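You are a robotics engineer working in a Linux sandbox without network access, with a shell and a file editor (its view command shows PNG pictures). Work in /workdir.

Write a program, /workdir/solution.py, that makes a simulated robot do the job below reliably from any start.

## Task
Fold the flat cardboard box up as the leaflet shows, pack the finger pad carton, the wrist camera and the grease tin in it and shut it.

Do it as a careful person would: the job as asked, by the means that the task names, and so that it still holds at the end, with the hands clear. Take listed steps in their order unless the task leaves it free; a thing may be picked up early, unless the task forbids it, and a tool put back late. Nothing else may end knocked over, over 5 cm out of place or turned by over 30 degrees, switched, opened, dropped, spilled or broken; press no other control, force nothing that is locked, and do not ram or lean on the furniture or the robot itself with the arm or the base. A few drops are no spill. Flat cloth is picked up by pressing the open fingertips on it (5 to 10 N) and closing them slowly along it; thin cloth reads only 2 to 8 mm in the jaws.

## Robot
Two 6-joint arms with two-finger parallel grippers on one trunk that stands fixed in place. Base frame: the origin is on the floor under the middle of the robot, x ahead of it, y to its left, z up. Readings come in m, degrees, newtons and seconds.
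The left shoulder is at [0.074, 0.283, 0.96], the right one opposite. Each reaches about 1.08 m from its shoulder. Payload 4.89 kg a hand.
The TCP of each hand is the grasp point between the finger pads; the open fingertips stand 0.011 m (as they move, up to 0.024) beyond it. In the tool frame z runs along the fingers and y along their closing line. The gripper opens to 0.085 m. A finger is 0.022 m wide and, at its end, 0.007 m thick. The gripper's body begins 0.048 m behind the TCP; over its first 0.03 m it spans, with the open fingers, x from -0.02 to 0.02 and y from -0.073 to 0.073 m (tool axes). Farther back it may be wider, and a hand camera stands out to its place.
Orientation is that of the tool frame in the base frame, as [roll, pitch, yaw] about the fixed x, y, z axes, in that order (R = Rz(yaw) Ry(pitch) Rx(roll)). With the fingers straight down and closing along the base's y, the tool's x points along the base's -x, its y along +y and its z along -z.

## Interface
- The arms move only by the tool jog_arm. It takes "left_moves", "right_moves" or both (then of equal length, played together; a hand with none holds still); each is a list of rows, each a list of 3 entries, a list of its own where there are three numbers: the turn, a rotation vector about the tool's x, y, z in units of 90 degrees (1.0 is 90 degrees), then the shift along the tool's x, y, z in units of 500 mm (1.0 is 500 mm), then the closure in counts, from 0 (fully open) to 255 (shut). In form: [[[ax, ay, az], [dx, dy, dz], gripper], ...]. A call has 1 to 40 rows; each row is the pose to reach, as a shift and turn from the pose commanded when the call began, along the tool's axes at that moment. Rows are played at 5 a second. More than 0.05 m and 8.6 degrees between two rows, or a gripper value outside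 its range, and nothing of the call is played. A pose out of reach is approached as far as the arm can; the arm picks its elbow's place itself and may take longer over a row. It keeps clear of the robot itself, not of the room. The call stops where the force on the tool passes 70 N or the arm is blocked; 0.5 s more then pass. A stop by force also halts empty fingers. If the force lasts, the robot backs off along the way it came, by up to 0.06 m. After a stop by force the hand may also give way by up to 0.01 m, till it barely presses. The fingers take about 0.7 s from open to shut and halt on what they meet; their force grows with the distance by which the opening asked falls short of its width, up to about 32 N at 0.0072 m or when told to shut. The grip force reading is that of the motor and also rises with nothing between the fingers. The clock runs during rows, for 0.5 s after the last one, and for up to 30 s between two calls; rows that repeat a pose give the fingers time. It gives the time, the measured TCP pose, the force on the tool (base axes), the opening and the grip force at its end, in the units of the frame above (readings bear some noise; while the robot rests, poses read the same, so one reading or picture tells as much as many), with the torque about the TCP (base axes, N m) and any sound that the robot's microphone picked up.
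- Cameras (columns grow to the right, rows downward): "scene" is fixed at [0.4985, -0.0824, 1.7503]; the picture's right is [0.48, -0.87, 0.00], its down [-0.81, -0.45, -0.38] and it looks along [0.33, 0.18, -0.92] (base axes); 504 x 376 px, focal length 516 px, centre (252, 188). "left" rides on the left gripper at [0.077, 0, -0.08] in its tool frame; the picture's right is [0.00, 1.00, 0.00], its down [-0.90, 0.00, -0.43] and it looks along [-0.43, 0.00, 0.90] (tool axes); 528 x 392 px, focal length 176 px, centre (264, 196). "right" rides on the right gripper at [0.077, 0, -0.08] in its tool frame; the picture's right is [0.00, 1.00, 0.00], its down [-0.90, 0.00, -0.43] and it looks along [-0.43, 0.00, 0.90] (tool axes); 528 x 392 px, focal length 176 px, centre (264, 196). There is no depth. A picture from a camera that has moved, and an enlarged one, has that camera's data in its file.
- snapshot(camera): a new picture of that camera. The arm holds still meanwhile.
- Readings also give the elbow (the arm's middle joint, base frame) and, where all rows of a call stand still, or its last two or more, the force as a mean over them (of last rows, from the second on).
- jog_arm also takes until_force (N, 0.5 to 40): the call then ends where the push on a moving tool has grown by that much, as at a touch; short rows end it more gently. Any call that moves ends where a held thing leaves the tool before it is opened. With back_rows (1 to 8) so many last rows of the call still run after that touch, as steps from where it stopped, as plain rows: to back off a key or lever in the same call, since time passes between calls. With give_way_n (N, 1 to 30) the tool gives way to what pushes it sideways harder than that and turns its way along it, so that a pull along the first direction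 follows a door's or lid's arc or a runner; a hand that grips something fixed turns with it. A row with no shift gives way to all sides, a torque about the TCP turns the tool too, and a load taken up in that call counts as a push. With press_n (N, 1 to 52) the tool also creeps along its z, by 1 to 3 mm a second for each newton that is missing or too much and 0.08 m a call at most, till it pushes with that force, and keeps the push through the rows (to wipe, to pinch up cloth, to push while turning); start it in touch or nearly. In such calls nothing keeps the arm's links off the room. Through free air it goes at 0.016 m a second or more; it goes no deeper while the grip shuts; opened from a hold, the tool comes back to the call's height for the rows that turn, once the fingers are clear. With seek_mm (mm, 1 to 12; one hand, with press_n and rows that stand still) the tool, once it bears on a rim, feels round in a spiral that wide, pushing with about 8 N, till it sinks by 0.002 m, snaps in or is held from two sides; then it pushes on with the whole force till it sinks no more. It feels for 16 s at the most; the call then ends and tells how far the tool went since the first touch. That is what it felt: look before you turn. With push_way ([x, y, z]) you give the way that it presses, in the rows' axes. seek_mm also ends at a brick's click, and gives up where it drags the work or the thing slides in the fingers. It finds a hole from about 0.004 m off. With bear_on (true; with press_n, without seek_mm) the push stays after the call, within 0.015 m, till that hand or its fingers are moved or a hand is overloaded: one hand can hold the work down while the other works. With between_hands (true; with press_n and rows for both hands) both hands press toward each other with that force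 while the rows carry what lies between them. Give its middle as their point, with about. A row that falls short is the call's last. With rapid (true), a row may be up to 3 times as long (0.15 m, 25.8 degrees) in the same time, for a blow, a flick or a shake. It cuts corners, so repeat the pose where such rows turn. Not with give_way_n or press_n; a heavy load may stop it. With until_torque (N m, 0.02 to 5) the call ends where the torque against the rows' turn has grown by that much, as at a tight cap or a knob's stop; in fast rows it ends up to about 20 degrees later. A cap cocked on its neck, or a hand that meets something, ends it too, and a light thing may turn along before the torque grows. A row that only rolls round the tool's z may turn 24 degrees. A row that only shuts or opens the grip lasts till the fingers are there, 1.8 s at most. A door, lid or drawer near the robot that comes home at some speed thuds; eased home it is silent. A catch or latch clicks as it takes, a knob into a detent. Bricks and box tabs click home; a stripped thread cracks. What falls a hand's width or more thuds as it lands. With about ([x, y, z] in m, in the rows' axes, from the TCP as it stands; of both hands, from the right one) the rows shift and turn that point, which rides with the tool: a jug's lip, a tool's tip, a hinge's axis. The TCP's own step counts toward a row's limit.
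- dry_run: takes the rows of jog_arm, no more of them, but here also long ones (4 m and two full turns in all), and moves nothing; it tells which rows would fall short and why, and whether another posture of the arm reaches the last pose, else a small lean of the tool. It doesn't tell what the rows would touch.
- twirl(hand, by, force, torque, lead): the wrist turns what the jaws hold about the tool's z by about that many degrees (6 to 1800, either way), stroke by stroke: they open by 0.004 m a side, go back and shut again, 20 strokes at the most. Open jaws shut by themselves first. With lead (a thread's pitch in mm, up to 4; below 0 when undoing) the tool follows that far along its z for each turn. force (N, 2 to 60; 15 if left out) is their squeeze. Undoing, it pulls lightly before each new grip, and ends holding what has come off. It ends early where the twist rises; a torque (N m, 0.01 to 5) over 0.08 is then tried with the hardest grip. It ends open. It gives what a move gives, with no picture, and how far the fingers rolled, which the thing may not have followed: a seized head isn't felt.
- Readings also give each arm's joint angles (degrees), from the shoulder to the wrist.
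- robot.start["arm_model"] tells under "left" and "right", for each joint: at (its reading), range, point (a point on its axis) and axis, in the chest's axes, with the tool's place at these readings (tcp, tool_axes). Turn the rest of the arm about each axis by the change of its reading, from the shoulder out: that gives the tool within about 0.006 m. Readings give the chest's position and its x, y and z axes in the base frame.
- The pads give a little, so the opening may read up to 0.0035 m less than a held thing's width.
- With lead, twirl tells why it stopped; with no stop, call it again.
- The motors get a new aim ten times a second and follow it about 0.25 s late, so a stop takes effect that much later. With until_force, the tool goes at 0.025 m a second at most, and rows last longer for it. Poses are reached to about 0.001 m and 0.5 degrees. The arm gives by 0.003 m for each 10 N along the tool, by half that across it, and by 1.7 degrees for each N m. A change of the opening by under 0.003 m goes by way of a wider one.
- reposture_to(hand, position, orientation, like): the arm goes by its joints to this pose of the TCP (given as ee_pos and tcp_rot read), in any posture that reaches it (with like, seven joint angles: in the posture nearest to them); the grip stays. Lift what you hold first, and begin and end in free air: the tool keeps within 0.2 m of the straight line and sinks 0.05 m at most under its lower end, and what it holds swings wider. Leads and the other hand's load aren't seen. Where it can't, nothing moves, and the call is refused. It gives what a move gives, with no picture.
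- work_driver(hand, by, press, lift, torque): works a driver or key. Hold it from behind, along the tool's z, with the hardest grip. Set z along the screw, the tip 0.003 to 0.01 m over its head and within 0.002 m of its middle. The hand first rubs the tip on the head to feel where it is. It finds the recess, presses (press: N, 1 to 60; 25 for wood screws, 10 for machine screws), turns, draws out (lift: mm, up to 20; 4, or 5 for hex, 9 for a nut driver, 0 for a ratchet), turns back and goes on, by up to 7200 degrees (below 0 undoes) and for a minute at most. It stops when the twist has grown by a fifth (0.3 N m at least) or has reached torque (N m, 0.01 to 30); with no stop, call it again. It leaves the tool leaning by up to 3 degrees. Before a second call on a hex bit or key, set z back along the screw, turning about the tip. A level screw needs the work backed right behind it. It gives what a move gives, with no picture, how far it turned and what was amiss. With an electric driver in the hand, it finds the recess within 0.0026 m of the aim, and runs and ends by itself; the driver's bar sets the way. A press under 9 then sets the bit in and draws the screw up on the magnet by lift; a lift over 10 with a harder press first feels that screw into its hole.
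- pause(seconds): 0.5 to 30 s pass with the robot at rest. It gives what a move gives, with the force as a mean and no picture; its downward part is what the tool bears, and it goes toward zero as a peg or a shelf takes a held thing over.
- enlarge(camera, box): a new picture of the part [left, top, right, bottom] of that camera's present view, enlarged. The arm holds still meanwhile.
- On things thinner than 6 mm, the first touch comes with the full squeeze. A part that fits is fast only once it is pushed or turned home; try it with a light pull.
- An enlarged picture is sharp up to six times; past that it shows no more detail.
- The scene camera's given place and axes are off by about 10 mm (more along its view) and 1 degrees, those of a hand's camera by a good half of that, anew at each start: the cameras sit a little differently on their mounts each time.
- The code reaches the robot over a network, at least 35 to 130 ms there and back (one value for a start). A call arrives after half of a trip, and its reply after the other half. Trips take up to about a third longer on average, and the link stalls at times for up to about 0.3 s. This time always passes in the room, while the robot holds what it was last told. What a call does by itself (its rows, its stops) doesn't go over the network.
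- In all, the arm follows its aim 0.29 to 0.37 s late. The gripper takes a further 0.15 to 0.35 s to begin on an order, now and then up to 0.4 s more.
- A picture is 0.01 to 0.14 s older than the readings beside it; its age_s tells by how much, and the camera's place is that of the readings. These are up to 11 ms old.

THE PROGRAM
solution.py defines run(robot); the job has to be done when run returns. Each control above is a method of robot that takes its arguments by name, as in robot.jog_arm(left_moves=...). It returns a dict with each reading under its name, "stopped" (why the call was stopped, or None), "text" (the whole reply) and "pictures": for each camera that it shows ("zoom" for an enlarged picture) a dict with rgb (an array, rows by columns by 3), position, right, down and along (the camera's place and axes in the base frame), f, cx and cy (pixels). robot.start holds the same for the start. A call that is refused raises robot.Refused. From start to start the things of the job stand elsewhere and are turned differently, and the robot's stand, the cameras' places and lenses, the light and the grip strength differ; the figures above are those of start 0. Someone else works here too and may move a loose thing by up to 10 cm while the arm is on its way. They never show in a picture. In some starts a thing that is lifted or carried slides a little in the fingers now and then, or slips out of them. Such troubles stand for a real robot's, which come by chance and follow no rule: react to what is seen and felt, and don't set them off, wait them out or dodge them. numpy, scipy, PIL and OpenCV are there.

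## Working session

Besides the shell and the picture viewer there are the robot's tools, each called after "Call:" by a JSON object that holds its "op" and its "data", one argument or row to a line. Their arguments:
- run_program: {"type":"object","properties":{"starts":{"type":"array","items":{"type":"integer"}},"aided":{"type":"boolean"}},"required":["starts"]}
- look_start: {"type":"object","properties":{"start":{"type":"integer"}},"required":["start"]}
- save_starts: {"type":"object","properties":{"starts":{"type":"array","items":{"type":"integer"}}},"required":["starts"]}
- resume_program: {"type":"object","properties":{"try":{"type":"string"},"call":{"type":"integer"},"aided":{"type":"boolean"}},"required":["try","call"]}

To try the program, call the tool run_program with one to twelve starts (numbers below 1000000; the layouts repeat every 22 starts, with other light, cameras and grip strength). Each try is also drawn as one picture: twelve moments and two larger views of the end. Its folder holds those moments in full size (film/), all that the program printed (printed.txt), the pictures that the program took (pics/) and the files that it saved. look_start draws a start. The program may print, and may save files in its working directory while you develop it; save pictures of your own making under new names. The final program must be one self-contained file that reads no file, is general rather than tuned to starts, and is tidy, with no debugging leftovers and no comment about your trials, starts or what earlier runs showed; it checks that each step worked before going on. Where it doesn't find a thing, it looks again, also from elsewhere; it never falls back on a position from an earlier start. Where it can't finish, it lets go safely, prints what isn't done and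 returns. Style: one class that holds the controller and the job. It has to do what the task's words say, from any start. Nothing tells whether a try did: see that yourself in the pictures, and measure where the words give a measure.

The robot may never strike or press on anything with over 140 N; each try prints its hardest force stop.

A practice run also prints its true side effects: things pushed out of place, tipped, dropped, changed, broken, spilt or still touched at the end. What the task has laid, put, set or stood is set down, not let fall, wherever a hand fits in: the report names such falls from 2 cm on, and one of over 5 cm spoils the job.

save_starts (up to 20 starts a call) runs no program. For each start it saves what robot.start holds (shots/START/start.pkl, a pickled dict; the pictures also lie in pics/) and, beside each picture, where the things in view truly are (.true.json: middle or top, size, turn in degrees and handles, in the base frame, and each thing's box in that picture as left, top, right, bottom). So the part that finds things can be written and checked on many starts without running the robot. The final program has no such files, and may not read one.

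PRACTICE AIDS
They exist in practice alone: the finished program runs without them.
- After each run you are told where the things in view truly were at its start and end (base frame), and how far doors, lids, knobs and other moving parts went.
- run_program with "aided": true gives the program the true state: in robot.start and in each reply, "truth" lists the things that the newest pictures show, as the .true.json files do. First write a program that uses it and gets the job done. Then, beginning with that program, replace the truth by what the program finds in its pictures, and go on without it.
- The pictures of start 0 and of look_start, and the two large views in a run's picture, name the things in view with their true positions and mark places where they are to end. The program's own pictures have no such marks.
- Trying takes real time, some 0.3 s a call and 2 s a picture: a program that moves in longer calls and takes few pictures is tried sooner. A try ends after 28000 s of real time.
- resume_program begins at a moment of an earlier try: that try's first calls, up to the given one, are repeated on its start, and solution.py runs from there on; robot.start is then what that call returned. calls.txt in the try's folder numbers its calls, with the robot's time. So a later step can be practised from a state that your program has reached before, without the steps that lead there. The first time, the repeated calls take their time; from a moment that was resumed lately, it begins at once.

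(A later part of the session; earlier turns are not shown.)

Call:
{"op": "run_program", "data": {
  "starts": [374,376,377,379,380,382,383,384,385,388,389,390]
}}

```text
start 374: the program ran to its end; ended at 1057 s after 551 calls; force stops 0; side effects: none; picture: runs/054_start374/film.png
truly, at the start (base frame, m): flat cardboard box middle [0.761, 0.127, 0.741], turned 29.0 degrees; finger pad carton middle [1.01, 0.1, 0.75], turned 165.0 degrees; flat cardboard box inside top [0.761, 0.128, 0.743], turned 29.0 degrees; wrist camera middle [1.053, -0.234, 0.749], turned -40.0 degrees; grease tin middle [0.874, -0.104, 0.749], turned -3.0 degrees; flat cardboard box right lid wing middle [0.745, 0.376, 0.741], turned to 0.0 degrees (shut 90.0, open 0.0); flat cardboard box lid flap middle [0.602, 0.41, 0.741], turned to 0.0 degrees (shut 90.0, open 0.0); flat cardboard box lid middle [0.653, 0.32, 0.741], turned to 0.0 degrees (shut 90.0, open 0.0); flat cardboard box right back ear middle [0.809, 0.283, 0.741], turned to 0.0 degrees (shut 90.0, open 0.0); flat cardboard box back wall middle [0.706, 0.226, 0.741], turned to -0.0 degrees (shut 90.0, open 0.0); flat cardboard box left lid wing middle [0.557, 0.27, 0.741], turned to 0.0 degrees (shut 90.0, open 0.0); flat cardboard box left back ear middle [0.603, 0.167, 0.741], turned to 0.0 degrees (shut 90.0, open 0.0); flat cardboard box left front ear middle [0.714, -0.029, 0.741], turned to -0.0 degrees (shut 90.0, open 0.0); flat cardboard box right side middle [0.864, 0.185, 0.741], turned to 0.0 degrees (shut 90.0, open 0.0); box leaflet middle [1.052, 0.353, 0.873], turned -51.0 degrees; flat cardboard box left side middle [0.659, 0.069, 0.741], turned to 0.0 degrees (shut 90.0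, open 0.0)
truly, at the end (base frame, m): flat cardboard box left lid wing middle [0.605, 0.083, 0.773], turned to 88.1 degrees (shut 90.0, open 0.0); flat cardboard box left side middle [0.604, 0.077, 0.768], turned to 89.4 degrees (shut 90.0, open 0.0); flat cardboard box wall top middle [0.724, 0.046, 0.795], turned to 87.9 degrees (shut 90.0, open 0.0); flat cardboard box lid middle [0.681, 0.126, 0.794], turned to 92.9 degrees (shut 90.0, open 0.0); flat cardboard box back wall middle [0.644, 0.198, 0.768], turned to 87.6 degrees (shut 90.0, open 0.0); flat cardboard box lid flap middle [0.72, 0.054, 0.771], turned to 86.9 degrees (shut 90.0, open 0.0); flat cardboard box inner wall middle [0.722, 0.05, 0.769], turned to 91.3 degrees (shut 90.0, open 0.0); flat cardboard box front wall middle [0.725, 0.043, 0.768], turned to 89.5 degrees (shut 90.0, open 0.0); flat cardboard box right side middle [0.766, 0.163, 0.768], turned to 89.4 degrees (shut 90.0, open 0.0)
truly, parts that move: flat cardboard box right lid wing turns from 90 (shut) to 0 (open) degrees: 0 at the start, 0 to 172 on the way, 89.4 at the end; flat cardboard box lid flap turns from 90 (shut) to 0 (open) degrees: 0 at the start, 0 to 110.5 on the way, 86.9 at the end; flat cardboard box lid turns from 90 (shut) to 0 (open) degrees: 0 at the start, -0.7 to 92.9 on the way, 92.9 at the end; flat cardboard box right back ear turns from 90 (shut) to 0 (open) degrees: 0 at the start, -39.2 to 132.2 on the way, 89.5 at the end; flat cardboard box back wall turns from 90 (shut) to 0 (open) degrees: -0 at the start, -1.8 to 90.5 on the way, 87.6 at the end; flat cardboard box left lid wing turns from 90 (shut) to 0 (open) degrees: 0 at the start, 0 to 169.7 on the way, 88.1 at the end; flat cardboard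 box left back ear turns from 90 (shut) to 0 (open) degrees: 0 at the start, -41.3 to 133.2 on the way, 89.5 at the end; flat cardboard box left front ear turns from 90 (shut) to 0 (open) degrees: -0 at the start, -41.3 to 134.8 on the way, 89.6 at the end
The box is folded, packed and shut.

start 376: the program ran to its end; ended at 1121 s after 568 calls; force stops 0; side effects: none; picture: runs/054_start376/film.png
truly, at the start (base frame, m): flat cardboard box middle [0.758, 0.026, 0.741], turned 58.0 degrees; finger pad carton middle [0.856, -0.312, 0.75], turned 68.0 degrees; flat cardboard box inside top [0.756, 0.027, 0.743], turned 58.0 degrees; wrist camera middle [1.08, -0.182, 0.749], turned -78.0 degrees; grease tin middle [0.918, -0.237, 0.749], turned 24.0 degrees; flat cardboard box lid middle [0.569, 0.142, 0.741], turned to 0.0 degrees (shut 90.0, open 0.0); flat cardboard box lid flap middle [0.481, 0.196, 0.741], turned to 0.0 degrees (shut 90.0, open 0.0); flat cardboard box left lid wing middle [0.51, 0.052, 0.741], turned to 0.0 degrees (shut 90.0, open 0.0); flat cardboard box right lid wing middle [0.623, 0.235, 0.741], turned to 0.0 degrees (shut 90.0, open 0.0); flat cardboard box back wall middle [0.661, 0.085, 0.741], turned to -0.0 degrees (shut 90.0, open 0.0); flat cardboard box left back ear middle [0.6, -0.016, 0.741], turned to 0.0 degrees (shut 90.0, open 0.0); flat cardboard box right back ear middle [0.724, 0.185, 0.741], turned to 0.0 degrees (shut 90.0, open 0.0); flat cardboard box left side middle [0.696, -0.075, 0.741], turned to 0.0 degrees (shut 90.0, open 0.0); box leaflet middle [0.871, 0.269, 0.873], turned -41.0 degrees; flat cardboard box right side middle [0.82, 0.126, 0.741], turned to 0.0 degrees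 (shut 90.0, open 0.0); flat cardboard box left front ear middle [0.791, -0.134, 0.741], turned to -0.0 degrees (shut 90.0, open 0.0)
truly, at the end (base frame, m): flat cardboard box left lid wing middle [0.562, -0.099, 0.773], turned to 89.4 degrees (shut 90.0, open 0.0); flat cardboard box left side middle [0.562, -0.105, 0.768], turned to 89.4 degrees (shut 90.0, open 0.0); flat cardboard box back wall middle [0.552, 0.022, 0.768], turned to 87.6 degrees (shut 90.0, open 0.0); flat cardboard box lid middle [0.614, -0.029, 0.794], turned to 92.9 degrees (shut 90.0, open 0.0); flat cardboard box wall top middle [0.684, -0.087, 0.795], turned to 88.0 degrees (shut 90.0, open 0.0); flat cardboard box lid flap middle [0.678, -0.081, 0.771], turned to 86.9 degrees (shut 90.0, open 0.0); flat cardboard box right lid wing middle [0.672, 0.036, 0.773], turned to 89.1 degrees (shut 90.0, open 0.0); flat cardboard box inner wall middle [0.681, -0.084, 0.769], turned to 91.2 degrees (shut 90.0, open 0.0); flat cardboard box front wall middle [0.687, -0.089, 0.768], turned to 89.5 degrees (shut 90.0, open 0.0); flat cardboard box right side middle [0.678, 0.037, 0.768], turned to 89.4 degrees (shut 90.0, open 0.0)
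truly, parts that move: flat cardboard box lid turns from 90 (shut) to 0 (open) degrees: 0 at the start, -0.7 to 92.9 on the way, 92.9 at the end; flat cardboard box lid flap turns from 90 (shut) to 0 (open) degrees: 0 at the start, 0 to 110.8 on the way, 86.9 at the end; flat cardboard box left lid wing turns from 90 (shut) to 0 (open) degrees: 0 at the start, -2.5 to 172 on the way, 89.4 at the end; flat cardboard box right lid wing turns from 90 (shut) to 0 (open) degrees: 0 at the start, 0 to 169.5 on the way, 89.1 at the end; flat cardboard box back wall turns from 90 (shut) to 0 (open) degrees: -0 at the start, -1.8 to 90.5 on the way, 87.6 at the end; flat cardboard box left back ear turns from 90 (shut) to 0 (open) degrees: 0 at the start, -53.4 to 132.8 on the way, 89.5 at the end; flat cardboard box right back ear turns from 90 (shut) to 0 (open) degrees: 0 at the start, -36.7 to 133.5 on the way, 89.5 at the end; flat cardboard box left side turns from 90 (shut) to 0 (open) degrees: 0 at the start, 0 to 154.8 on the way, 89.4 at the end
packing the finger pad carton: the fingers came down on the finger pad carton
The box is folded, packed and shut.

start 377: the program ran to its end; ended at 1255 s after 641 calls; force stops 0; side effects: none; picture: runs/054_start377/film.png
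truly, at the start (base frame, m): flat cardboard box middle [0.772, 0.081, 0.741], turned 64.0 degrees; finger pad carton middle [0.981, -0.083, 0.75], turned 68.0 degrees; flat cardboard box inside top [0.771, 0.082, 0.743], turned 64.0 degrees; wrist camera middle [0.902, -0.266, 0.749], turned 57.0 degrees; grease tin middle [1.084, -0.146, 0.749], turned 161.0 degrees; flat cardboard box lid middle [0.574, 0.18, 0.741], turned to 0.0 degrees (shut 90.0, open 0.0); flat cardboard box left lid wing middle [0.523, 0.085, 0.741], turned to 0.0 degrees (shut 90.0, open 0.0); flat cardboard box lid flap middle [0.481, 0.225, 0.741], turned to 0.0 degrees (shut 90.0, open 0.0); flat cardboard box back wall middle [0.671, 0.132, 0.741], turned to -0.0 degrees (shut 90.0, open 0.0); flat cardboard box right lid wing middle [0.619, 0.277, 0.741], turned to 0.0 degrees (shut 90.0, open 0.0); flat cardboard box left back ear middle [0.619, 0.025, 0.741], turned to 0.0 degrees (shut 90.0, open 0.0); flat cardboard box right back ear middle [0.724, 0.237, 0.741], turned to 0.0 degrees (shut 90.0, open 0.0); flat cardboard box left side middle [0.72, -0.025, 0.741], turned to 0.0 degrees (shut 90.0, open 0.0); flat cardboard box right side middle [0.825, 0.187, 0.741], turned to 0.0 degrees (shut 90.0, open 0.0)
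truly, at the end (base frame, m): flat cardboard box left lid wing middle [0.619, -0.013, 0.773], turned to 88.4 degrees (shut 90.0, open 0.0); flat cardboard box left side middle [0.619, -0.019, 0.768], turned to 89.3 degrees (shut 90.0, open 0.0); flat cardboard box back wall middle [0.604, 0.108, 0.768], turned to 87.6 degrees (shut 90.0, open 0.0); flat cardboard box lid middle [0.669, 0.059, 0.794], turned to 92.6 degrees (shut 90.0, open 0.0); flat cardboard box wall top middle [0.741, 0.005, 0.795], turned to 86.2 degrees (shut 90.0, open 0.0); flat cardboard box right lid wing middle [0.724, 0.127, 0.773], turned to 89.3 degrees (shut 90.0, open 0.0); flat cardboard box right side middle [0.729, 0.128, 0.768], turned to 89.3 degrees (shut 90.0, open 0.0); flat cardboard box inner wall middle [0.738, 0.007, 0.769], turned to 93.0 degrees (shut 90.0, open 0.0); flat cardboard box front wall middle [0.744, 0.003, 0.768], turned to 89.5 degrees (shut 90.0, open 0.0)
truly, parts that move: flat cardboard box lid turns from 90 (shut) to 0 (open) degrees: 0 at the start, -0.7 to 92.6 on the way, 92.6 at the end; flat cardboard box left lid wing turns from 90 (shut) to 0 (open) degrees: 0 at the start, 0 to 167.9 on the way, 88.4 at the end; flat cardboard box lid flap turns from 90 (shut) to 0 (open) degrees: 0 at the start, 0 to 112.8 on the way, 87.1 at the end; flat cardboard box back wall turns from 90 (shut) to 0 (open) degrees: -0 at the start, -1.8 to 90.5 on the way, 87.6 at the end; flat cardboard box right lid wing turns from 90 (shut) to 0 (open) degrees: 0 at the start, 0 to 172 on the way, 89.3 at the end; flat cardboard box left back ear turns from 90 (shut) to 0 (open) degrees: 0 at the start, -49.3 to 132.7 on the way, 89.6 at the end; flat cardboard box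 right back ear turns from 90 (shut) to 0 (open) degrees: 0 at the start, -41.8 to 132.7 on the way, 89.6 at the end; flat cardboard box left side turns from 90 (shut) to 0 (open) degrees: 0 at the start, 0 to 153.6 on the way, 89.3 at the end
rolling the front wall: the tabs did not click into their slots
The box is folded, packed and shut.

start 379: the program ran to its end; ended at 1138 s after 566 calls; force stops 0; side effects: none; picture: runs/054_start379/film.png
truly, at the start (base frame, m): flat cardboard box middle [0.64, 0.196, 0.741], turned 45.0 degrees; finger pad carton middle [0.67, -0.059, 0.75], turned 89.0 degrees; flat cardboard box inside top [0.639, 0.197, 0.743], turned 45.0 degrees; wrist camera middle [0.835, 0.008, 0.749], turned 64.0 degrees; grease tin middle [0.903, -0.037, 0.749], turned 178.0 degrees; flat cardboard box left back ear middle [0.477, 0.193, 0.741], turned to 0.0 degrees (shut 90.0, open 0.0); flat cardboard box back wall middle [0.56, 0.277, 0.741], turned to -0.0 degrees (shut 90.0, open 0.0); flat cardboard box left lid wing middle [0.405, 0.28, 0.741], turned to 0.0 degrees (shut 90.0, open 0.0); flat cardboard box left side middle [0.556, 0.113, 0.741], turned to 0.0 degrees (shut 90.0, open 0.0); flat cardboard box lid middle [0.484, 0.353, 0.741], turned to 0.0 degrees (shut 90.0, open 0.0); flat cardboard box right back ear middle [0.644, 0.359, 0.741], turned to 0.0 degrees (shut 90.0, open 0.0); flat cardboard box left front ear middle [0.635, 0.033, 0.741], turned to -0.0 degrees (shut 90.0, open 0.0); flat cardboard box right lid wing middle [0.558, 0.431, 0.741], turned to 0.0 degrees (shut 90.0, open 0.0); flat cardboard box right side middle [0.724, 0.279, 0.741], turned to 0.0 degrees (shut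 90.0, open 0.0); flat cardboard box lid flap middle [0.411, 0.427, 0.741], turned to 0.0 degrees (shut 90.0, open 0.0); flat cardboard box front wall middle [0.72, 0.116, 0.741], turned to -0.0 degrees (shut 90.0, open 0.0)
truly, at the end (base frame, m): flat cardboard box wall top middle [0.649, 0.123, 0.795], turned to 88.8 degrees (shut 90.0, open 0.0); flat cardboard box left lid wing middle [0.527, 0.142, 0.773], turned to 88.4 degrees (shut 90.0, open 0.0); flat cardboard box left side middle [0.526, 0.137, 0.768], turned to 89.3 degrees (shut 90.0, open 0.0); flat cardboard box lid flap middle [0.644, 0.13, 0.772], turned to 87.0 degrees (shut 90.0, open 0.0); flat cardboard box front wall middle [0.651, 0.12, 0.768], turned to 89.5 degrees (shut 90.0, open 0.0); flat cardboard box inner wall middle [0.647, 0.126, 0.769], turned to 90.5 degrees (shut 90.0, open 0.0); flat cardboard box lid middle [0.596, 0.196, 0.794], turned to 92.7 degrees (shut 90.0, open 0.0); flat cardboard box back wall middle [0.549, 0.262, 0.768], turned to 87.6 degrees (shut 90.0, open 0.0); flat cardboard box right side middle [0.675, 0.244, 0.768], turned to 89.3 degrees (shut 90.0, open 0.0); tennis ball middle [0.842, -0.14, 0.777], turned -75.0 degrees
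truly, parts that move: flat cardboard box left back ear turns from 90 (shut) to 0 (open) degrees: 0 at the start, -47.5 to 133.8 on the way, 89.5 at the end; flat cardboard box back wall turns from 90 (shut) to 0 (open) degrees: -0 at the start, -1.8 to 90.5 on the way, 87.6 at the end; flat cardboard box left lid wing turns from 90 (shut) to 0 (open) degrees: 0 at the start, 0 to 167.4 on the way, 88.4 at the end; flat cardboard box left side turns from 90 (shut) to 0 (open) degrees: 0 at the start, 0 to 153 on the way, 89.3 at the end; flat cardboard box lid turns from 90 (shut) to 0 (open) degrees: 0 at the start, -0.7 to 92.7 on the way, 92.7 at the end; flat cardboard box right back ear turns from 90 (shut) to 0 (open) degrees: 0 at the start, -49.9 to 132.8 on the way, 89.5 at the end; flat cardboard box left front ear turns from 90 (shut) to 0 (open) degrees: -0 at the start, -47.6 to 133.5 on the way, 89.6 at the end; flat cardboard box right lid wing turns from 90 (shut) to 0 (open) degrees: 0 at the start, 0 to 172 on the way, 89 at the end
The box is folded, packed and shut.

start 380: the program ran to its end; ended at 1058 s after 539 calls; force stops 0; side effects: none; picture: runs/054_start380/film.png
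truly, at the start (base frame, m): flat cardboard box middle [0.706, -0.008, 0.741], turned 39.0 degrees; finger pad carton middle [0.818, -0.251, 0.75], turned 175.0 degrees; flat cardboard box inside top [0.705, -0.006, 0.743], turned 39.0 degrees; wrist camera middle [0.867, -0.35, 0.749], turned 162.0 degrees; grease tin middle [0.933, -0.217, 0.749], turned 158.0 degrees; flat cardboard box lid middle [0.567, 0.165, 0.741], turned to 0.0 degrees (shut 90.0, open 0.0); flat cardboard box left lid wing middle [0.481, 0.1, 0.741], turned to 0.0 degrees (shut 90.0, open 0.0); flat cardboard box back wall middle [0.635, 0.081, 0.741], turned to -0.0 degrees (shut 90.0, open 0.0); flat cardboard box left back ear middle [0.543, 0.006, 0.741], turned to 0.0 degrees (shut 90.0, open 0.0); flat cardboard box left front ear middle [0.684, -0.169, 0.741], turned to -0.0 degrees (shut 90.0, open 0.0); flat cardboard box lid flap middle [0.502, 0.245, 0.741], turned to 0.0 degrees (shut 90.0, open 0.0); flat cardboard box right lid wing middle [0.649, 0.235, 0.741], turned to 0.0 degrees (shut 90.0, open 0.0); flat cardboard box right back ear middle [0.727, 0.154, 0.741], turned to 0.0 degrees (shut 90.0, open 0.0); flat cardboard box left side middle [0.614, -0.082, 0.741], turned to 0.0 degrees (shut 90.0, open 0.0); flat cardboard box right side middle [0.798, 0.066, 0.741], turned to 0.0 degrees (shut 90.0, open 0.0); flat cardboard box inner wall middle [0.814, -0.142, 0.741], turned to -0.0 degrees (shut 90.0, open 0.0)
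truly, at the end (base frame, m): flat cardboard box left lid wing middle [0.573, -0.077, 0.772], turned to 88.7 degrees (shut 90.0, open 0.0); flat cardboard box left side middle [0.574, -0.082, 0.768], turned to 89.5 degrees (shut 90.0, open 0.0); flat cardboard box back wall middle [0.556, 0.043, 0.768], turned to 87.7 degrees (shut 90.0, open 0.0); flat cardboard box lid middle [0.621, -0.004, 0.793], turned to 93.4 degrees (shut 90.0, open 0.0); flat cardboard box wall top middle [0.695, -0.056, 0.795], turned to 85.0 degrees (shut 90.0, open 0.0); flat cardboard box right lid wing middle [0.674, 0.066, 0.772], turned to 89.3 degrees (shut 90.0, open 0.0); flat cardboard box right side middle [0.68, 0.067, 0.768], turned to 89.5 degrees (shut 90.0, open 0.0); flat cardboard box lid flap middle [0.688, -0.052, 0.769], turned to 86.4 degrees (shut 90.0, open 0.0); flat cardboard box inner wall middle [0.692, -0.054, 0.769], turned to 94.2 degrees (shut 90.0, open 0.0); flat cardboard box front wall middle [0.698, -0.058, 0.768], turned to 89.5 degrees (shut 90.0, open 0.0)
truly, parts that move: flat cardboard box lid turns from 90 (shut) to 0 (open) degrees: 0 at the start, -0.7 to 93.4 on the way, 93.4 at the end; flat cardboard box left lid wing turns from 90 (shut) to 0 (open) degrees: 0 at the start, -0.5 to 168.3 on the way, 88.7 at the end; flat cardboard box back wall turns from 90 (shut) to 0 (open) degrees: -0 at the start, -1.8 to 90.5 on the way, 87.7 at the end; flat cardboard box left back ear turns from 90 (shut) to 0 (open) degrees: 0 at the start, -49 to 132.5 on the way, 89.6 at the end; flat cardboard box left front ear turns from 90 (shut) to 0 (open) degrees: -0 at the start, -49 to 131.7 on the way, 89.6 at the end; flat cardboard box lid flap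 turns from 90 (shut) to 0 (open) degrees: 0 at the start, 0 to 112.4 on the way, 86.4 at the end; flat cardboard box right lid wing turns from 90 (shut) to 0 (open) degrees: 0 at the start, 0 to 172 on the way, 89.3 at the end; flat cardboard box right back ear turns from 90 (shut) to 0 (open) degrees: 0 at the start, -41.8 to 132.3 on the way, 89.6 at the end
The box is folded, packed and shut.

start 382: the program ran to its end; ended at 1096 s after 559 calls; force stops 0; side effects: none; picture: runs/054_start382/film.png
truly, at the start (base frame, m): flat cardboard box middle [0.647, 0.025, 0.741], turned 54.0 degrees; finger pad carton middle [0.86, -0.116, 0.75], turned 45.0 degrees; flat cardboard box inside top [0.646, 0.026, 0.743], turned 54.0 degrees; wrist camera middle [0.802, -0.284, 0.749], turned -52.0 degrees; grease tin middle [1.026, -0.143, 0.749], turned 88.0 degrees; box leaflet middle [0.808, 0.312, 0.873], turned -36.0 degrees; flat cardboard box right side middle [0.716, 0.121, 0.741], turned to 0.0 degrees (shut 90.0, open 0.0); flat cardboard box right back ear middle [0.624, 0.186, 0.741], turned to 0.0 degrees (shut 90.0, open 0.0); flat cardboard box back wall middle [0.555, 0.09, 0.741], turned to -0.0 degrees (shut 90.0, open 0.0); flat cardboard box right front ear middle [0.807, 0.055, 0.741], turned to -0.0 degrees (shut 90.0, open 0.0); flat cardboard box right lid wing middle [0.527, 0.243, 0.741], turned to 0.0 degrees (shut 90.0, open 0.0); flat cardboard box front wall middle [0.739, -0.041, 0.741], turned to -0.0 degrees (shut 90.0, open 0.0); flat cardboard box lid middle [0.467, 0.153, 0.741], turned to 0.0 degrees (shut 90.0, open 0.0); flat cardboard box wall top middle [0.764, -0.059, 0.741], turned to -0.0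 degrees (shut 90.0, open 0.0); flat cardboard box inner wall middle [0.787, -0.076, 0.741], turned to -0.0 degrees (shut 90.0, open 0.0); flat cardboard box left side middle [0.578, -0.072, 0.741], turned to 0.0 degrees (shut 90.0, open 0.0)
truly, at the end (base frame, m): flat cardboard box left lid wing middle [0.558, -0.088, 0.773], turned to 88.6 degrees (shut 90.0, open 0.0); flat cardboard box left side middle [0.558, -0.094, 0.768], turned to 89.4 degrees (shut 90.0, open 0.0); flat cardboard box back wall middle [0.541, 0.032, 0.768], turned to 87.6 degrees (shut 90.0, open 0.0); flat cardboard box lid middle [0.606, -0.015, 0.794], turned to 92.8 degrees (shut 90.0, open 0.0); flat cardboard box wall top middle [0.68, -0.068, 0.795], turned to 88.5 degrees (shut 90.0, open 0.0); flat cardboard box right lid wing middle [0.66, 0.054, 0.773], turned to 88.8 degrees (shut 90.0, open 0.0); flat cardboard box lid flap middle [0.673, -0.063, 0.771], turned to 86.9 degrees (shut 90.0, open 0.0); flat cardboard box inner wall middle [0.676, -0.066, 0.769], turned to 90.7 degrees (shut 90.0, open 0.0); flat cardboard box right side middle [0.665, 0.055, 0.768], turned to 89.4 degrees (shut 90.0, open 0.0); flat cardboard box front wall middle [0.682, -0.07, 0.768], turned to 89.5 degrees (shut 90.0, open 0.0)
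truly, parts that move: flat cardboard box right side turns from 90 (shut) to 0 (open) degrees: 0 at the start, 0 to 152.9 on the way, 89.4 at the end; flat cardboard box right back ear turns from 90 (shut) to 0 (open) degrees: 0 at the start, -46.9 to 132.5 on the way, 89.5 at the end; flat cardboard box back wall turns from 90 (shut) to 0 (open) degrees: -0 at the start, -1.9 to 90.5 on the way, 87.6 at the end; flat cardboard box right front ear turns from 90 (shut) to 0 (open) degrees: -0 at the start, -47 to 132.1 on the way, 89.6 at the end; flat cardboard box right lid wing turns from 90 (shut) to 0 (open) degrees: 0 at the start, 0 to 171.1 on the way, 88.8 at the end; flat cardboard box front wall turns from 90 (shut) to 0 (open) degrees: -0 at the start, -0.1 to 90.5 on the way, 89.5 at the end; flat cardboard box lid turns from 90 (shut) to 0 (open) degrees: 0 at the start, -0.7 to 92.8 on the way, 92.8 at the end; flat cardboard box wall top turns from 90 (shut) to 0 (open) degrees: -0 at the start, -0 to 93.9 on the way, 88.5 at the end
folding the far side: the edge slipped off the finger
The box is folded, packed and shut.

start 383: the program ran to its end; ended at 1072 s after 540 calls; force stops 0; side effects: none; picture: runs/054_start383/film.png
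truly, at the start (base frame, m): flat cardboard box middle [0.7, 0.063, 0.741], turned 39.0 degrees; finger pad carton middle [0.887, -0.147, 0.75], turned 82.0 degrees; flat cardboard box inside top [0.699, 0.064, 0.743], turned 39.0 degrees; wrist camera middle [0.827, -0.286, 0.749], turned -62.0 degrees; grease tin middle [0.739, -0.181, 0.749], turned -148.0 degrees; flat cardboard box back wall middle [0.629, 0.151, 0.741], turned to -0.0 degrees (shut 90.0, open 0.0); flat cardboard box right back ear middle [0.72, 0.225, 0.741], turned to 0.0 degrees (shut 90.0, open 0.0); flat cardboard box lid middle [0.56, 0.234, 0.741], turned to 0.0 degrees (shut 90.0, open 0.0); flat cardboard box right lid wing middle [0.641, 0.305, 0.741], turned to 0.0 degrees (shut 90.0, open 0.0); flat cardboard box left back ear middle [0.538, 0.075, 0.741], turned to 0.0 degrees (shut 90.0, open 0.0); flat cardboard box right side middle [0.792, 0.138, 0.741], turned to 0.0 degrees (shut 90.0, open 0.0); flat cardboard box left lid wing middle [0.475, 0.169, 0.741], turned to 0.0 degrees (shut 90.0, open 0.0); flat cardboard box left side middle [0.609, -0.012, 0.741], turned to 0.0 degrees (shut 90.0, open 0.0); flat cardboard box lid flap middle [0.495, 0.314, 0.741], turned to 0.0 degrees (shut 90.0, open 0.0); box leaflet middle [0.954, 0.23, 0.873], turned -47.0 degrees; tennis ball middle [0.955, -0.284, 0.777], turned -42.0 degrees
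truly, at the end (base frame, m): flat cardboard box left lid wing middle [0.581, -0.056, 0.773], turned to 89.9 degrees (shut 90.0, open 0.0); flat cardboard box left side middle [0.582, -0.062, 0.768], turned to 89.4 degrees (shut 90.0, open 0.0); flat cardboard box back wall middle [0.546, 0.06, 0.768], turned to 87.6 degrees (shut 90.0, open 0.0); flat cardboard box lid middle [0.618, 0.023, 0.794], turned to 92.8 degrees (shut 90.0, open 0.0); flat cardboard box right lid wing middle [0.661, 0.099, 0.773], turned to 89.0 degrees (shut 90.0, open 0.0); flat cardboard box right side middle [0.666, 0.101, 0.768], turned to 89.4 degrees (shut 90.0, open 0.0); flat cardboard box wall top middle [0.698, -0.019, 0.795], turned to 86.2 degrees (shut 90.0, open 0.0); flat cardboard box inner wall middle [0.695, -0.017, 0.769], turned to 93.1 degrees (shut 90.0, open 0.0); flat cardboard box front wall middle [0.701, -0.02, 0.768], turned to 89.5 degrees (shut 90.0, open 0.0)
truly, parts that move: flat cardboard box back wall turns from 90 (shut) to 0 (open) degrees: -0 at the start, -1.8 to 90.5 on the way, 87.6 at the end; flat cardboard box right back ear turns from 90 (shut) to 0 (open) degrees: 0 at the start, -48.3 to 132.4 on the way, 89.6 at the end; flat cardboard box lid turns from 90 (shut) to 0 (open) degrees: 0 at the start, -0.7 to 92.8 on the way, 92.8 at the end; flat cardboard box right lid wing turns from 90 (shut) to 0 (open) degrees: 0 at the start, 0 to 169.2 on the way, 89 at the end; flat cardboard box left back ear turns from 90 (shut) to 0 (open) degrees: 0 at the start, -49.7 to 133.1 on the way, 89.6 at the end; flat cardboard box right side turns from 90 (shut) to 0 (open) degrees: 0 at the start, 0 to 153.2 on the way, 89.4 at the end; flat cardboard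 box left lid wing turns from 90 (shut) to 0 (open) degrees: 0 at the start, -0.3 to 172 on the way, 89.9 at the end; flat cardboard box left side turns from 90 (shut) to 0 (open) degrees: 0 at the start, 0 to 153.6 on the way, 89.4 at the end
The box is folded, packed and shut.

start 384: the program ran to its end; ended at 1062 s after 541 calls; force stops 0; side effects: none; picture: runs/054_start384/film.png
truly, at the start (base frame, m): flat cardboard box middle [0.609, 0.025, 0.741], turned 28.0 degrees; finger pad carton middle [0.864, -0.046, 0.75], turned 57.0 degrees; flat cardboard box inside top [0.608, 0.027, 0.743], turned 28.0 degrees; wrist camera middle [0.811, -0.28, 0.749], turned -41.0 degrees; grease tin middle [0.99, -0.061, 0.749], turned -11.0 degrees; flat cardboard box right lid wing middle [0.598, 0.274, 0.741], turned to 0.0 degrees (shut 90.0, open 0.0); flat cardboard box right back ear middle [0.66, 0.18, 0.741], turned to 0.0 degrees (shut 90.0, open 0.0); flat cardboard box lid middle [0.504, 0.22, 0.741], turned to 0.0 degrees (shut 90.0, open 0.0); flat cardboard box back wall middle [0.556, 0.125, 0.741], turned to -0.0 degrees (shut 90.0, open 0.0); flat cardboard box lid flap middle [0.456, 0.311, 0.741], turned to 0.0 degrees (shut 90.0, open 0.0); box leaflet middle [0.934, 0.244, 0.873], turned -49.0 degrees; flat cardboard box right side middle [0.713, 0.081, 0.741], turned to 0.0 degrees (shut 90.0, open 0.0); flat cardboard box left front ear middle [0.558, -0.13, 0.741], turned to -0.0 degrees (shut 90.0, open 0.0); flat cardboard box inner wall middle [0.691, -0.127, 0.741], turned to 0.0 degrees (shut 90.0, open 0.0); flat cardboard box left lid wing middle [0.408, 0.172, 0.741], turned to 0.0 degrees (shut 90.0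, open 0.0); flat cardboard box wall top middle [0.677, -0.101, 0.741], turned to -0.0 degrees (shut 90.0, open 0.0)
truly, at the end (base frame, m): flat cardboard box left lid wing middle [0.541, -0.022, 0.773], turned to 88.4 degrees (shut 90.0, open 0.0); flat cardboard box left side middle [0.54, -0.027, 0.768], turned to 89.3 degrees (shut 90.0, open 0.0); flat cardboard box wall top middle [0.663, -0.041, 0.795], turned to 82.9 degrees (shut 90.0, open 0.0); flat cardboard box back wall middle [0.563, 0.098, 0.768], turned to 87.6 degrees (shut 90.0, open 0.0); flat cardboard box lid middle [0.61, 0.032, 0.794], turned to 92.6 degrees (shut 90.0, open 0.0); flat cardboard box lid flap middle [0.658, -0.034, 0.772], turned to 87.1 degrees (shut 90.0, open 0.0); flat cardboard box inner wall middle [0.661, -0.038, 0.769], turned to 96.3 degrees (shut 90.0, open 0.0); flat cardboard box front wall middle [0.665, -0.044, 0.768], turned to 89.5 degrees (shut 90.0, open 0.0); flat cardboard box right side middle [0.689, 0.08, 0.768], turned to 89.3 degrees (shut 90.0, open 0.0)
truly, parts that move: flat cardboard box right lid wing turns from 90 (shut) to 0 (open) degrees: 0 at the start, 0 to 169.6 on the way, 89.4 at the end; flat cardboard box right back ear turns from 90 (shut) to 0 (open) degrees: 0 at the start, -39 to 129.6 on the way, 89.7 at the end; flat cardboard box lid turns from 90 (shut) to 0 (open) degrees: 0 at the start, -0.7 to 92.6 on the way, 92.6 at the end; flat cardboard box back wall turns from 90 (shut) to 0 (open) degrees: -0 at the start, -1.8 to 90.5 on the way, 87.6 at the end; flat cardboard box lid flap turns from 90 (shut) to 0 (open) degrees: 0 at the start, 0 to 113.1 on the way, 87.1 at the end; flat cardboard box right side turns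 from 90 (shut) to 0 (open) degrees: 0 at the start, 0 to 150.6 on the way, 89.3 at the end; flat cardboard box left front ear turns from 90 (shut) to 0 (open) degrees: -0 at the start, -62.4 to 136.2 on the way, 89.6 at the end; flat cardboard box inner wall turns from 90 (shut) to 0 (open) degrees: 0 at the start, 0 to 126.1 on the way, 96.3 at the end
The box is folded, packed and shut.

start 385: the program ran to its end; ended at 1129 s after 584 calls; force stops 0; side effects: none; picture: runs/054_start385/film.png
truly, at the start (base frame, m): flat cardboard box middle [0.599, 0.152, 0.741], turned 50.0 degrees; finger pad carton middle [0.925, 0.009, 0.75], turned -16.0 degrees; flat cardboard box inside top [0.597, 0.153, 0.743], turned 50.0 degrees; wrist camera middle [0.745, -0.077, 0.749], turned 124.0 degrees; grease tin middle [0.799, -0.002, 0.749], turned -22.0 degrees; flat cardboard box back wall middle [0.511, 0.224, 0.741], turned to -0.0 degrees (shut 90.0, open 0.0); flat cardboard box right back ear middle [0.587, 0.314, 0.741], turned to 0.0 degrees (shut 90.0, open 0.0); flat cardboard box right side middle [0.674, 0.243, 0.741], turned to 0.0 degrees (shut 90.0, open 0.0); tennis ball middle [0.846, -0.147, 0.777], turned -79.0 degrees; flat cardboard box lid middle [0.428, 0.293, 0.741], turned to 0.0 degrees (shut 90.0, open 0.0); flat cardboard box right lid wing middle [0.494, 0.378, 0.741], turned to 0.0 degrees (shut 90.0, open 0.0); flat cardboard box left back ear middle [0.437, 0.133, 0.741], turned to 0.0 degrees (shut 90.0, open 0.0); flat cardboard box front wall middle [0.686, 0.079, 0.741], turned to -0.0 degrees (shut 90.0, open 0.0); flat cardboard box left side middle [0.523, 0.061, 0.741], turned to 0.0 degrees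 (shut 90.0, open 0.0); flat cardboard box right front ear middle [0.76, 0.171, 0.741], turned to -0.0 degrees (shut 90.0, open 0.0); odds dish middle [0.846, -0.147, 0.753], turned -79.0 degrees
truly, at the end (base frame, m): flat cardboard box left lid wing middle [0.479, 0.051, 0.773], turned to 88.8 degrees (shut 90.0, open 0.0); flat cardboard box left side middle [0.477, 0.046, 0.768], turned to 89.4 degrees (shut 90.0, open 0.0); flat cardboard box wall top middle [0.596, 0.01, 0.795], turned to 84.4 degrees (shut 90.0, open 0.0); flat cardboard box back wall middle [0.521, 0.165, 0.768], turned to 87.6 degrees (shut 90.0, open 0.0); flat cardboard box lid middle [0.556, 0.092, 0.794], turned to 92.8 degrees (shut 90.0, open 0.0); flat cardboard box lid flap middle [0.592, 0.018, 0.771], turned to 86.9 degrees (shut 90.0, open 0.0); flat cardboard box inner wall middle [0.594, 0.014, 0.769], turned to 94.8 degrees (shut 90.0, open 0.0); flat cardboard box front wall middle [0.597, 0.007, 0.768], turned to 89.5 degrees (shut 90.0, open 0.0); flat cardboard box right side middle [0.642, 0.126, 0.768], turned to 89.4 degrees (shut 90.0, open 0.0)
truly, parts that move: flat cardboard box back wall turns from 90 (shut) to 0 (open) degrees: -0 at the start, -1.8 to 90.5 on the way, 87.6 at the end; flat cardboard box right back ear turns from 90 (shut) to 0 (open) degrees: 0 at the start, -45.2 to 131.3 on the way, 89.6 at the end; flat cardboard box right side turns from 90 (shut) to 0 (open) degrees: 0 at the start, 0 to 152.5 on the way, 89.4 at the end; flat cardboard box lid turns from 90 (shut) to 0 (open) degrees: 0 at the start, -0.7 to 92.8 on the way, 92.8 at the end; flat cardboard box right lid wing turns from 90 (shut) to 0 (open) degrees: 0 at the start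, 0 to 170 on the way, 89.3 at the end; flat cardboard box left back ear turns from 90 (shut) to 0 (open) degrees: 0 at the start, -50.1 to 131.5 on the way, 89.6 at the end; flat cardboard box front wall turns from 90 (shut) to 0 (open) degrees: -0 at the start, -0.2 to 90.5 on the way, 89.5 at the end; flat cardboard box left side turns from 90 (shut) to 0 (open) degrees: 0 at the start, 0 to 153.8 on the way, 89.4 at the end
folding the near side: the edge slipped off the finger
The box is folded, packed and shut.

start 388: the program ran to its end; ended at 1145 s after 605 calls; force stops 0; side effects: none; picture: runs/054_start388/film.png
truly, at the start (base frame, m): flat cardboard box middle [0.677, 0.239, 0.741], turned 49.0 degrees; finger pad carton middle [0.907, 0.075, 0.75], turned 158.0 degrees; flat cardboard box inside top [0.676, 0.24, 0.743], turned 49.0 degrees; wrist camera middle [1.017, 0.108, 0.749], turned -16.0 degrees; grease tin middle [0.976, 0.211, 0.749], turned -76.0 degrees; flat cardboard box right lid wing middle [0.579, 0.468, 0.741], turned to 0.0 degrees (shut 90.0, open 0.0); flat cardboard box lid middle [0.511, 0.385, 0.741], turned to 0.0 degrees (shut 90.0, open 0.0); flat cardboard box right back ear middle [0.67, 0.402, 0.741], turned to 0.0 degrees (shut 90.0, open 0.0); flat cardboard box back wall middle [0.592, 0.313, 0.741], turned to -0.0 degrees (shut 90.0, open 0.0); flat cardboard box lid flap middle [0.433, 0.453, 0.741], turned to 0.0 degrees (shut 90.0, open 0.0); flat cardboard box left lid wing middle [0.437, 0.306, 0.741], turned to 0.0 degrees (shut 90.0, open 0.0); flat cardboard box right side middle [0.755, 0.327, 0.741], turned to 0.0 degrees (shut 90.0, open 0.0); flat cardboard box left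 back ear middle [0.515, 0.224, 0.741], turned to 0.0 degrees (shut 90.0, open 0.0); box leaflet middle [0.866, 0.516, 0.873], turned -55.0 degrees; flat cardboard box left side middle [0.599, 0.15, 0.741], turned to 0.0 degrees (shut 90.0, open 0.0); flat cardboard box left front ear middle [0.684, 0.076, 0.741], turned to -0.0 degrees (shut 90.0, open 0.0)
truly, at the end (base frame, m): flat cardboard box left lid wing middle [0.61, 0.058, 0.773], turned to 88.0 degrees (shut 90.0, open 0.0); flat cardboard box left side middle [0.609, 0.053, 0.768], turned to 89.3 degrees (shut 90.0, open 0.0); flat cardboard box back wall middle [0.623, 0.179, 0.768], turned to 87.6 degrees (shut 90.0, open 0.0); flat cardboard box wall top middle [0.733, 0.048, 0.795], turned to 88.4 degrees (shut 90.0, open 0.0); flat cardboard box lid middle [0.675, 0.117, 0.794], turned to 92.7 degrees (shut 90.0, open 0.0); flat cardboard box lid flap middle [0.728, 0.054, 0.771], turned to 87.0 degrees (shut 90.0, open 0.0); flat cardboard box inner wall middle [0.731, 0.051, 0.769], turned to 90.8 degrees (shut 90.0, open 0.0); flat cardboard box front wall middle [0.735, 0.045, 0.768], turned to 89.5 degrees (shut 90.0, open 0.0); flat cardboard box right side middle [0.75, 0.171, 0.768], turned to 89.3 degrees (shut 90.0, open 0.0)
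truly, parts that move: flat cardboard box right lid wing turns from 90 (shut) to 0 (open) degrees: 0 at the start, 0 to 167.5 on the way, 88.4 at the end; flat cardboard box lid turns from 90 (shut) to 0 (open) degrees: 0 at the start, -0.7 to 92.7 on the way, 92.7 at the end; flat cardboard box right back ear turns from 90 (shut) to 0 (open) degrees: 0 at the start, -34.6 to 135.9 on the way, 89.5 at the end; flat cardboard box back wall turns from 90 (shut) to 0 (open) degrees: -0 at the start, -1.8 to 90.5 on the way, 87.6 at the end; flat cardboard box lid flap turns from 90 (shut) to 0 (open) degrees: 0 at the start, 0 to 113.3 on the way, 87 at the end; flat cardboard box left lid wing turns from 90 (shut) to 0 (open) degrees: 0 at the start, 0 to 170.4 on the way, 88 at the end; flat cardboard box right side turns from 90 (shut) to 0 (open) degrees: 0 at the start, 0 to 149.6 on the way, 89.3 at the end; flat cardboard box left back ear turns from 90 (shut) to 0 (open) degrees: 0 at the start, -46.2 to 132.8 on the way, 89.5 at the end
folding the far wing: the edge slipped off the finger
folding the far wing: the edge slipped off the finger
The box is folded, packed and shut.

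start 389: the program ran to its end; ended at 1073 s after 555 calls; force stops 0; side effects: none; picture: runs/054_start389/film.png
truly, at the start (base frame, m): flat cardboard box middle [0.593, 0.117, 0.741], turned 25.0 degrees; finger pad carton middle [0.824, -0.17, 0.75], turned 115.0 degrees; flat cardboard box inside top [0.592, 0.118, 0.743], turned 25.0 degrees; wrist camera middle [0.791, 0.135, 0.749], turned -47.0 degrees; grease tin middle [0.745, -0.201, 0.749], turned 66.0 degrees; flat cardboard box back wall middle [0.546, 0.219, 0.741], turned to -0.0 degrees (shut 90.0, open 0.0); flat cardboard box lid middle [0.5, 0.317, 0.741], turned to 0.0 degrees (shut 90.0, open 0.0); flat cardboard box right back ear middle [0.653, 0.268, 0.741], turned to 0.0 degrees (shut 90.0, open 0.0); flat cardboard box right lid wing middle [0.596, 0.366, 0.741], turned to 0.0 degrees (shut 90.0, open 0.0); flat cardboard box left back ear middle [0.439, 0.169, 0.741], turned to 0.0 degrees (shut 90.0, open 0.0); flat cardboard box left lid wing middle [0.401, 0.275, 0.741], turned to 0.0 degrees (shut 90.0, open 0.0); flat cardboard box right side middle [0.7, 0.166, 0.741], turned to 0.0 degrees (shut 90.0, open 0.0); flat cardboard box lid flap middle [0.457, 0.411, 0.741], turned to 0.0 degrees (shut 90.0, open 0.0); flat cardboard box left side middle [0.486, 0.067, 0.741], turned to 0.0 degrees (shut 90.0, open 0.0); flat cardboard box front wall middle [0.641, 0.014, 0.741], turned to -0.0 degrees (shut 90.0, open 0.0); flat cardboard box right front ear middle [0.747, 0.064, 0.741], turned to -0.0 degrees (shut 90.0, open 0.0)
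truly, at the end (base frame, m): flat cardboard box left lid wing middle [0.522, 0.028, 0.773], turned to 89.1 degrees (shut 90.0, open 0.0); flat cardboard box left side middle [0.521, 0.023, 0.768], turned to 89.3 degrees (shut 90.0, open 0.0); flat cardboard box wall top middle [0.643, 0.002, 0.795], turned to 86.6 degrees (shut 90.0, open 0.0); flat cardboard box lid middle [0.594, 0.078, 0.794], turned to 92.8 degrees (shut 90.0, open 0.0); flat cardboard box back wall middle [0.551, 0.146, 0.768], turned to 87.6 degrees (shut 90.0, open 0.0); flat cardboard box lid flap middle [0.639, 0.009, 0.771], turned to 87.0 degrees (shut 90.0, open 0.0); flat cardboard box inner wall middle [0.641, 0.005, 0.769], turned to 92.6 degrees (shut 90.0, open 0.0); flat cardboard box front wall middle [0.645, -0.001, 0.768], turned to 89.5 degrees (shut 90.0, open 0.0); flat cardboard box right side middle [0.675, 0.122, 0.768], turned to 89.3 degrees (shut 90.0, open 0.0)
truly, parts that move: flat cardboard box back wall turns from 90 (shut) to 0 (open) degrees: -0 at the start, -2 to 90.5 on the way, 87.6 at the end; flat cardboard box lid turns from 90 (shut) to 0 (open) degrees: 0 at the start, -0.7 to 92.8 on the way, 92.8 at the end; flat cardboard box right back ear turns from 90 (shut) to 0 (open) degrees: 0 at the start, -56 to 132 on the way, 89.6 at the end; flat cardboard box right lid wing turns from 90 (shut) to 0 (open) degrees: 0 at the start, 0 to 169.2 on the way, 88.9 at the end; flat cardboard box left back ear turns from 90 (shut) to 0 (open) degrees: 0 at the start, -45.5 to 132.7 on the way, 89.6 at the end; flat cardboard box left lid wing turns from 90 (shut) to 0 (open) degrees: 0 at the start, 0 to 171.9 on the way, 89.1 at the end; flat cardboard box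 right side turns from 90 (shut) to 0 (open) degrees: 0 at the start, 0 to 154.5 on the way, 89.3 at the end; flat cardboard box lid flap turns from 90 (shut) to 0 (open) degrees: 0 at the start, 0 to 110.9 on the way, 87 at the end
folding the far side: the edge slipped off the finger
The box is folded, packed and shut.

start 390: the program ran to its end; ended at 1198 s after 622 calls; force stops 0; side effects: none; picture: runs/054_start390/film.png
truly, at the start (base frame, m): flat cardboard box middle [0.697, 0.033, 0.741], turned 58.0 degrees; finger pad carton middle [0.902, -0.166, 0.75], turned -19.0 degrees; flat cardboard box inside top [0.695, 0.034, 0.743], turned 58.0 degrees; wrist camera middle [0.821, -0.265, 0.749], turned -61.0 degrees; grease tin middle [0.695, -0.214, 0.749], turned -88.0 degrees; flat cardboard box back wall middle [0.601, 0.093, 0.741], turned to -0.0 degrees (shut 90.0, open 0.0); flat cardboard box lid middle [0.509, 0.15, 0.741], turned to 0.0 degrees (shut 90.0, open 0.0); flat cardboard box left back ear middle [0.539, -0.007, 0.741], turned to 0.0 degrees (shut 90.0, open 0.0); flat cardboard box left lid wing middle [0.449, 0.061, 0.741], turned to 0.0 degrees (shut 90.0, open 0.0); flat cardboard box right back ear middle [0.664, 0.193, 0.741], turned to 0.0 degrees (shut 90.0, open 0.0); flat cardboard box right lid wing middle [0.563, 0.244, 0.741], turned to 0.0 degrees (shut 90.0, open 0.0); flat cardboard box lid flap middle [0.421, 0.205, 0.741], turned to 0.0 degrees (shut 90.0, open 0.0); flat cardboard box left side middle [0.634, -0.067, 0.741], turned to 0.0 degrees (shut 90.0, open 0.0); flat cardboard box right side middle [0.759, 0.134, 0.741], turned to 0.0 degrees (shut 90.0, open 0.0); flat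 cardboard box front wall middle [0.793, -0.026, 0.741], turned to -0.0 degrees (shut 90.0, open 0.0); flat cardboard box left front ear middle [0.73, -0.126, 0.741], turned to -0.0 degrees (shut 90.0, open 0.0)
truly, at the end (base frame, m): flat cardboard box left lid wing middle [0.627, -0.013, 0.773], turned to 88.4 degrees (shut 90.0, open 0.0); flat cardboard box left side middle [0.627, -0.018, 0.768], turned to 89.3 degrees (shut 90.0, open 0.0); flat cardboard box back wall middle [0.62, 0.109, 0.768], turned to 87.6 degrees (shut 90.0, open 0.0); flat cardboard box lid middle [0.681, 0.056, 0.794], turned to 92.7 degrees (shut 90.0, open 0.0); flat cardboard box wall top middle [0.75, -0.003, 0.795], turned to 87.5 degrees (shut 90.0, open 0.0); flat cardboard box lid flap middle [0.744, 0.002, 0.772], turned to 87.1 degrees (shut 90.0, open 0.0); flat cardboard box inner wall middle [0.747, -0.001, 0.769], turned to 91.7 degrees (shut 90.0, open 0.0); flat cardboard box front wall middle [0.752, -0.005, 0.768], turned to 89.5 degrees (shut 90.0, open 0.0); flat cardboard box right side middle [0.746, 0.121, 0.768], turned to 89.3 degrees (shut 90.0, open 0.0)
truly, parts that move: flat cardboard box back wall turns from 90 (shut) to 0 (open) degrees: -0 at the start, -2.1 to 90.5 on the way, 87.6 at the end; flat cardboard box lid turns from 90 (shut) to 0 (open) degrees: 0 at the start, -0.7 to 92.7 on the way, 92.7 at the end; flat cardboard box left back ear turns from 90 (shut) to 0 (open) degrees: 0 at the start, -56.3 to 133.8 on the way, 89.5 at the end; flat cardboard box left lid wing turns from 90 (shut) to 0 (open) degrees: 0 at the start, 0 to 167.6 on the way, 88.4 at the end; flat cardboard box right back ear turns from 90 (shut) to 0 (open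) degrees: 0 at the start, -45.7 to 133.1 on the way, 89.5 at the end; flat cardboard box right lid wing turns from 90 (shut) to 0 (open) degrees: 0 at the start, 0 to 172 on the way, 89 at the end; flat cardboard box lid flap turns from 90 (shut) to 0 (open) degrees: 0 at the start, 0 to 109.6 on the way, 87.1 at the end; flat cardboard box left side turns from 90 (shut) to 0 (open) degrees: 0 at the start, 0 to 155.6 on the way, 89.3 at the end
folding the far wing: the edge slipped off the finger
folding the far wing: the edge slipped off the finger
packing the wrist camera: the wrist camera is not between the fingers
The box is folded, packed and shut.
```

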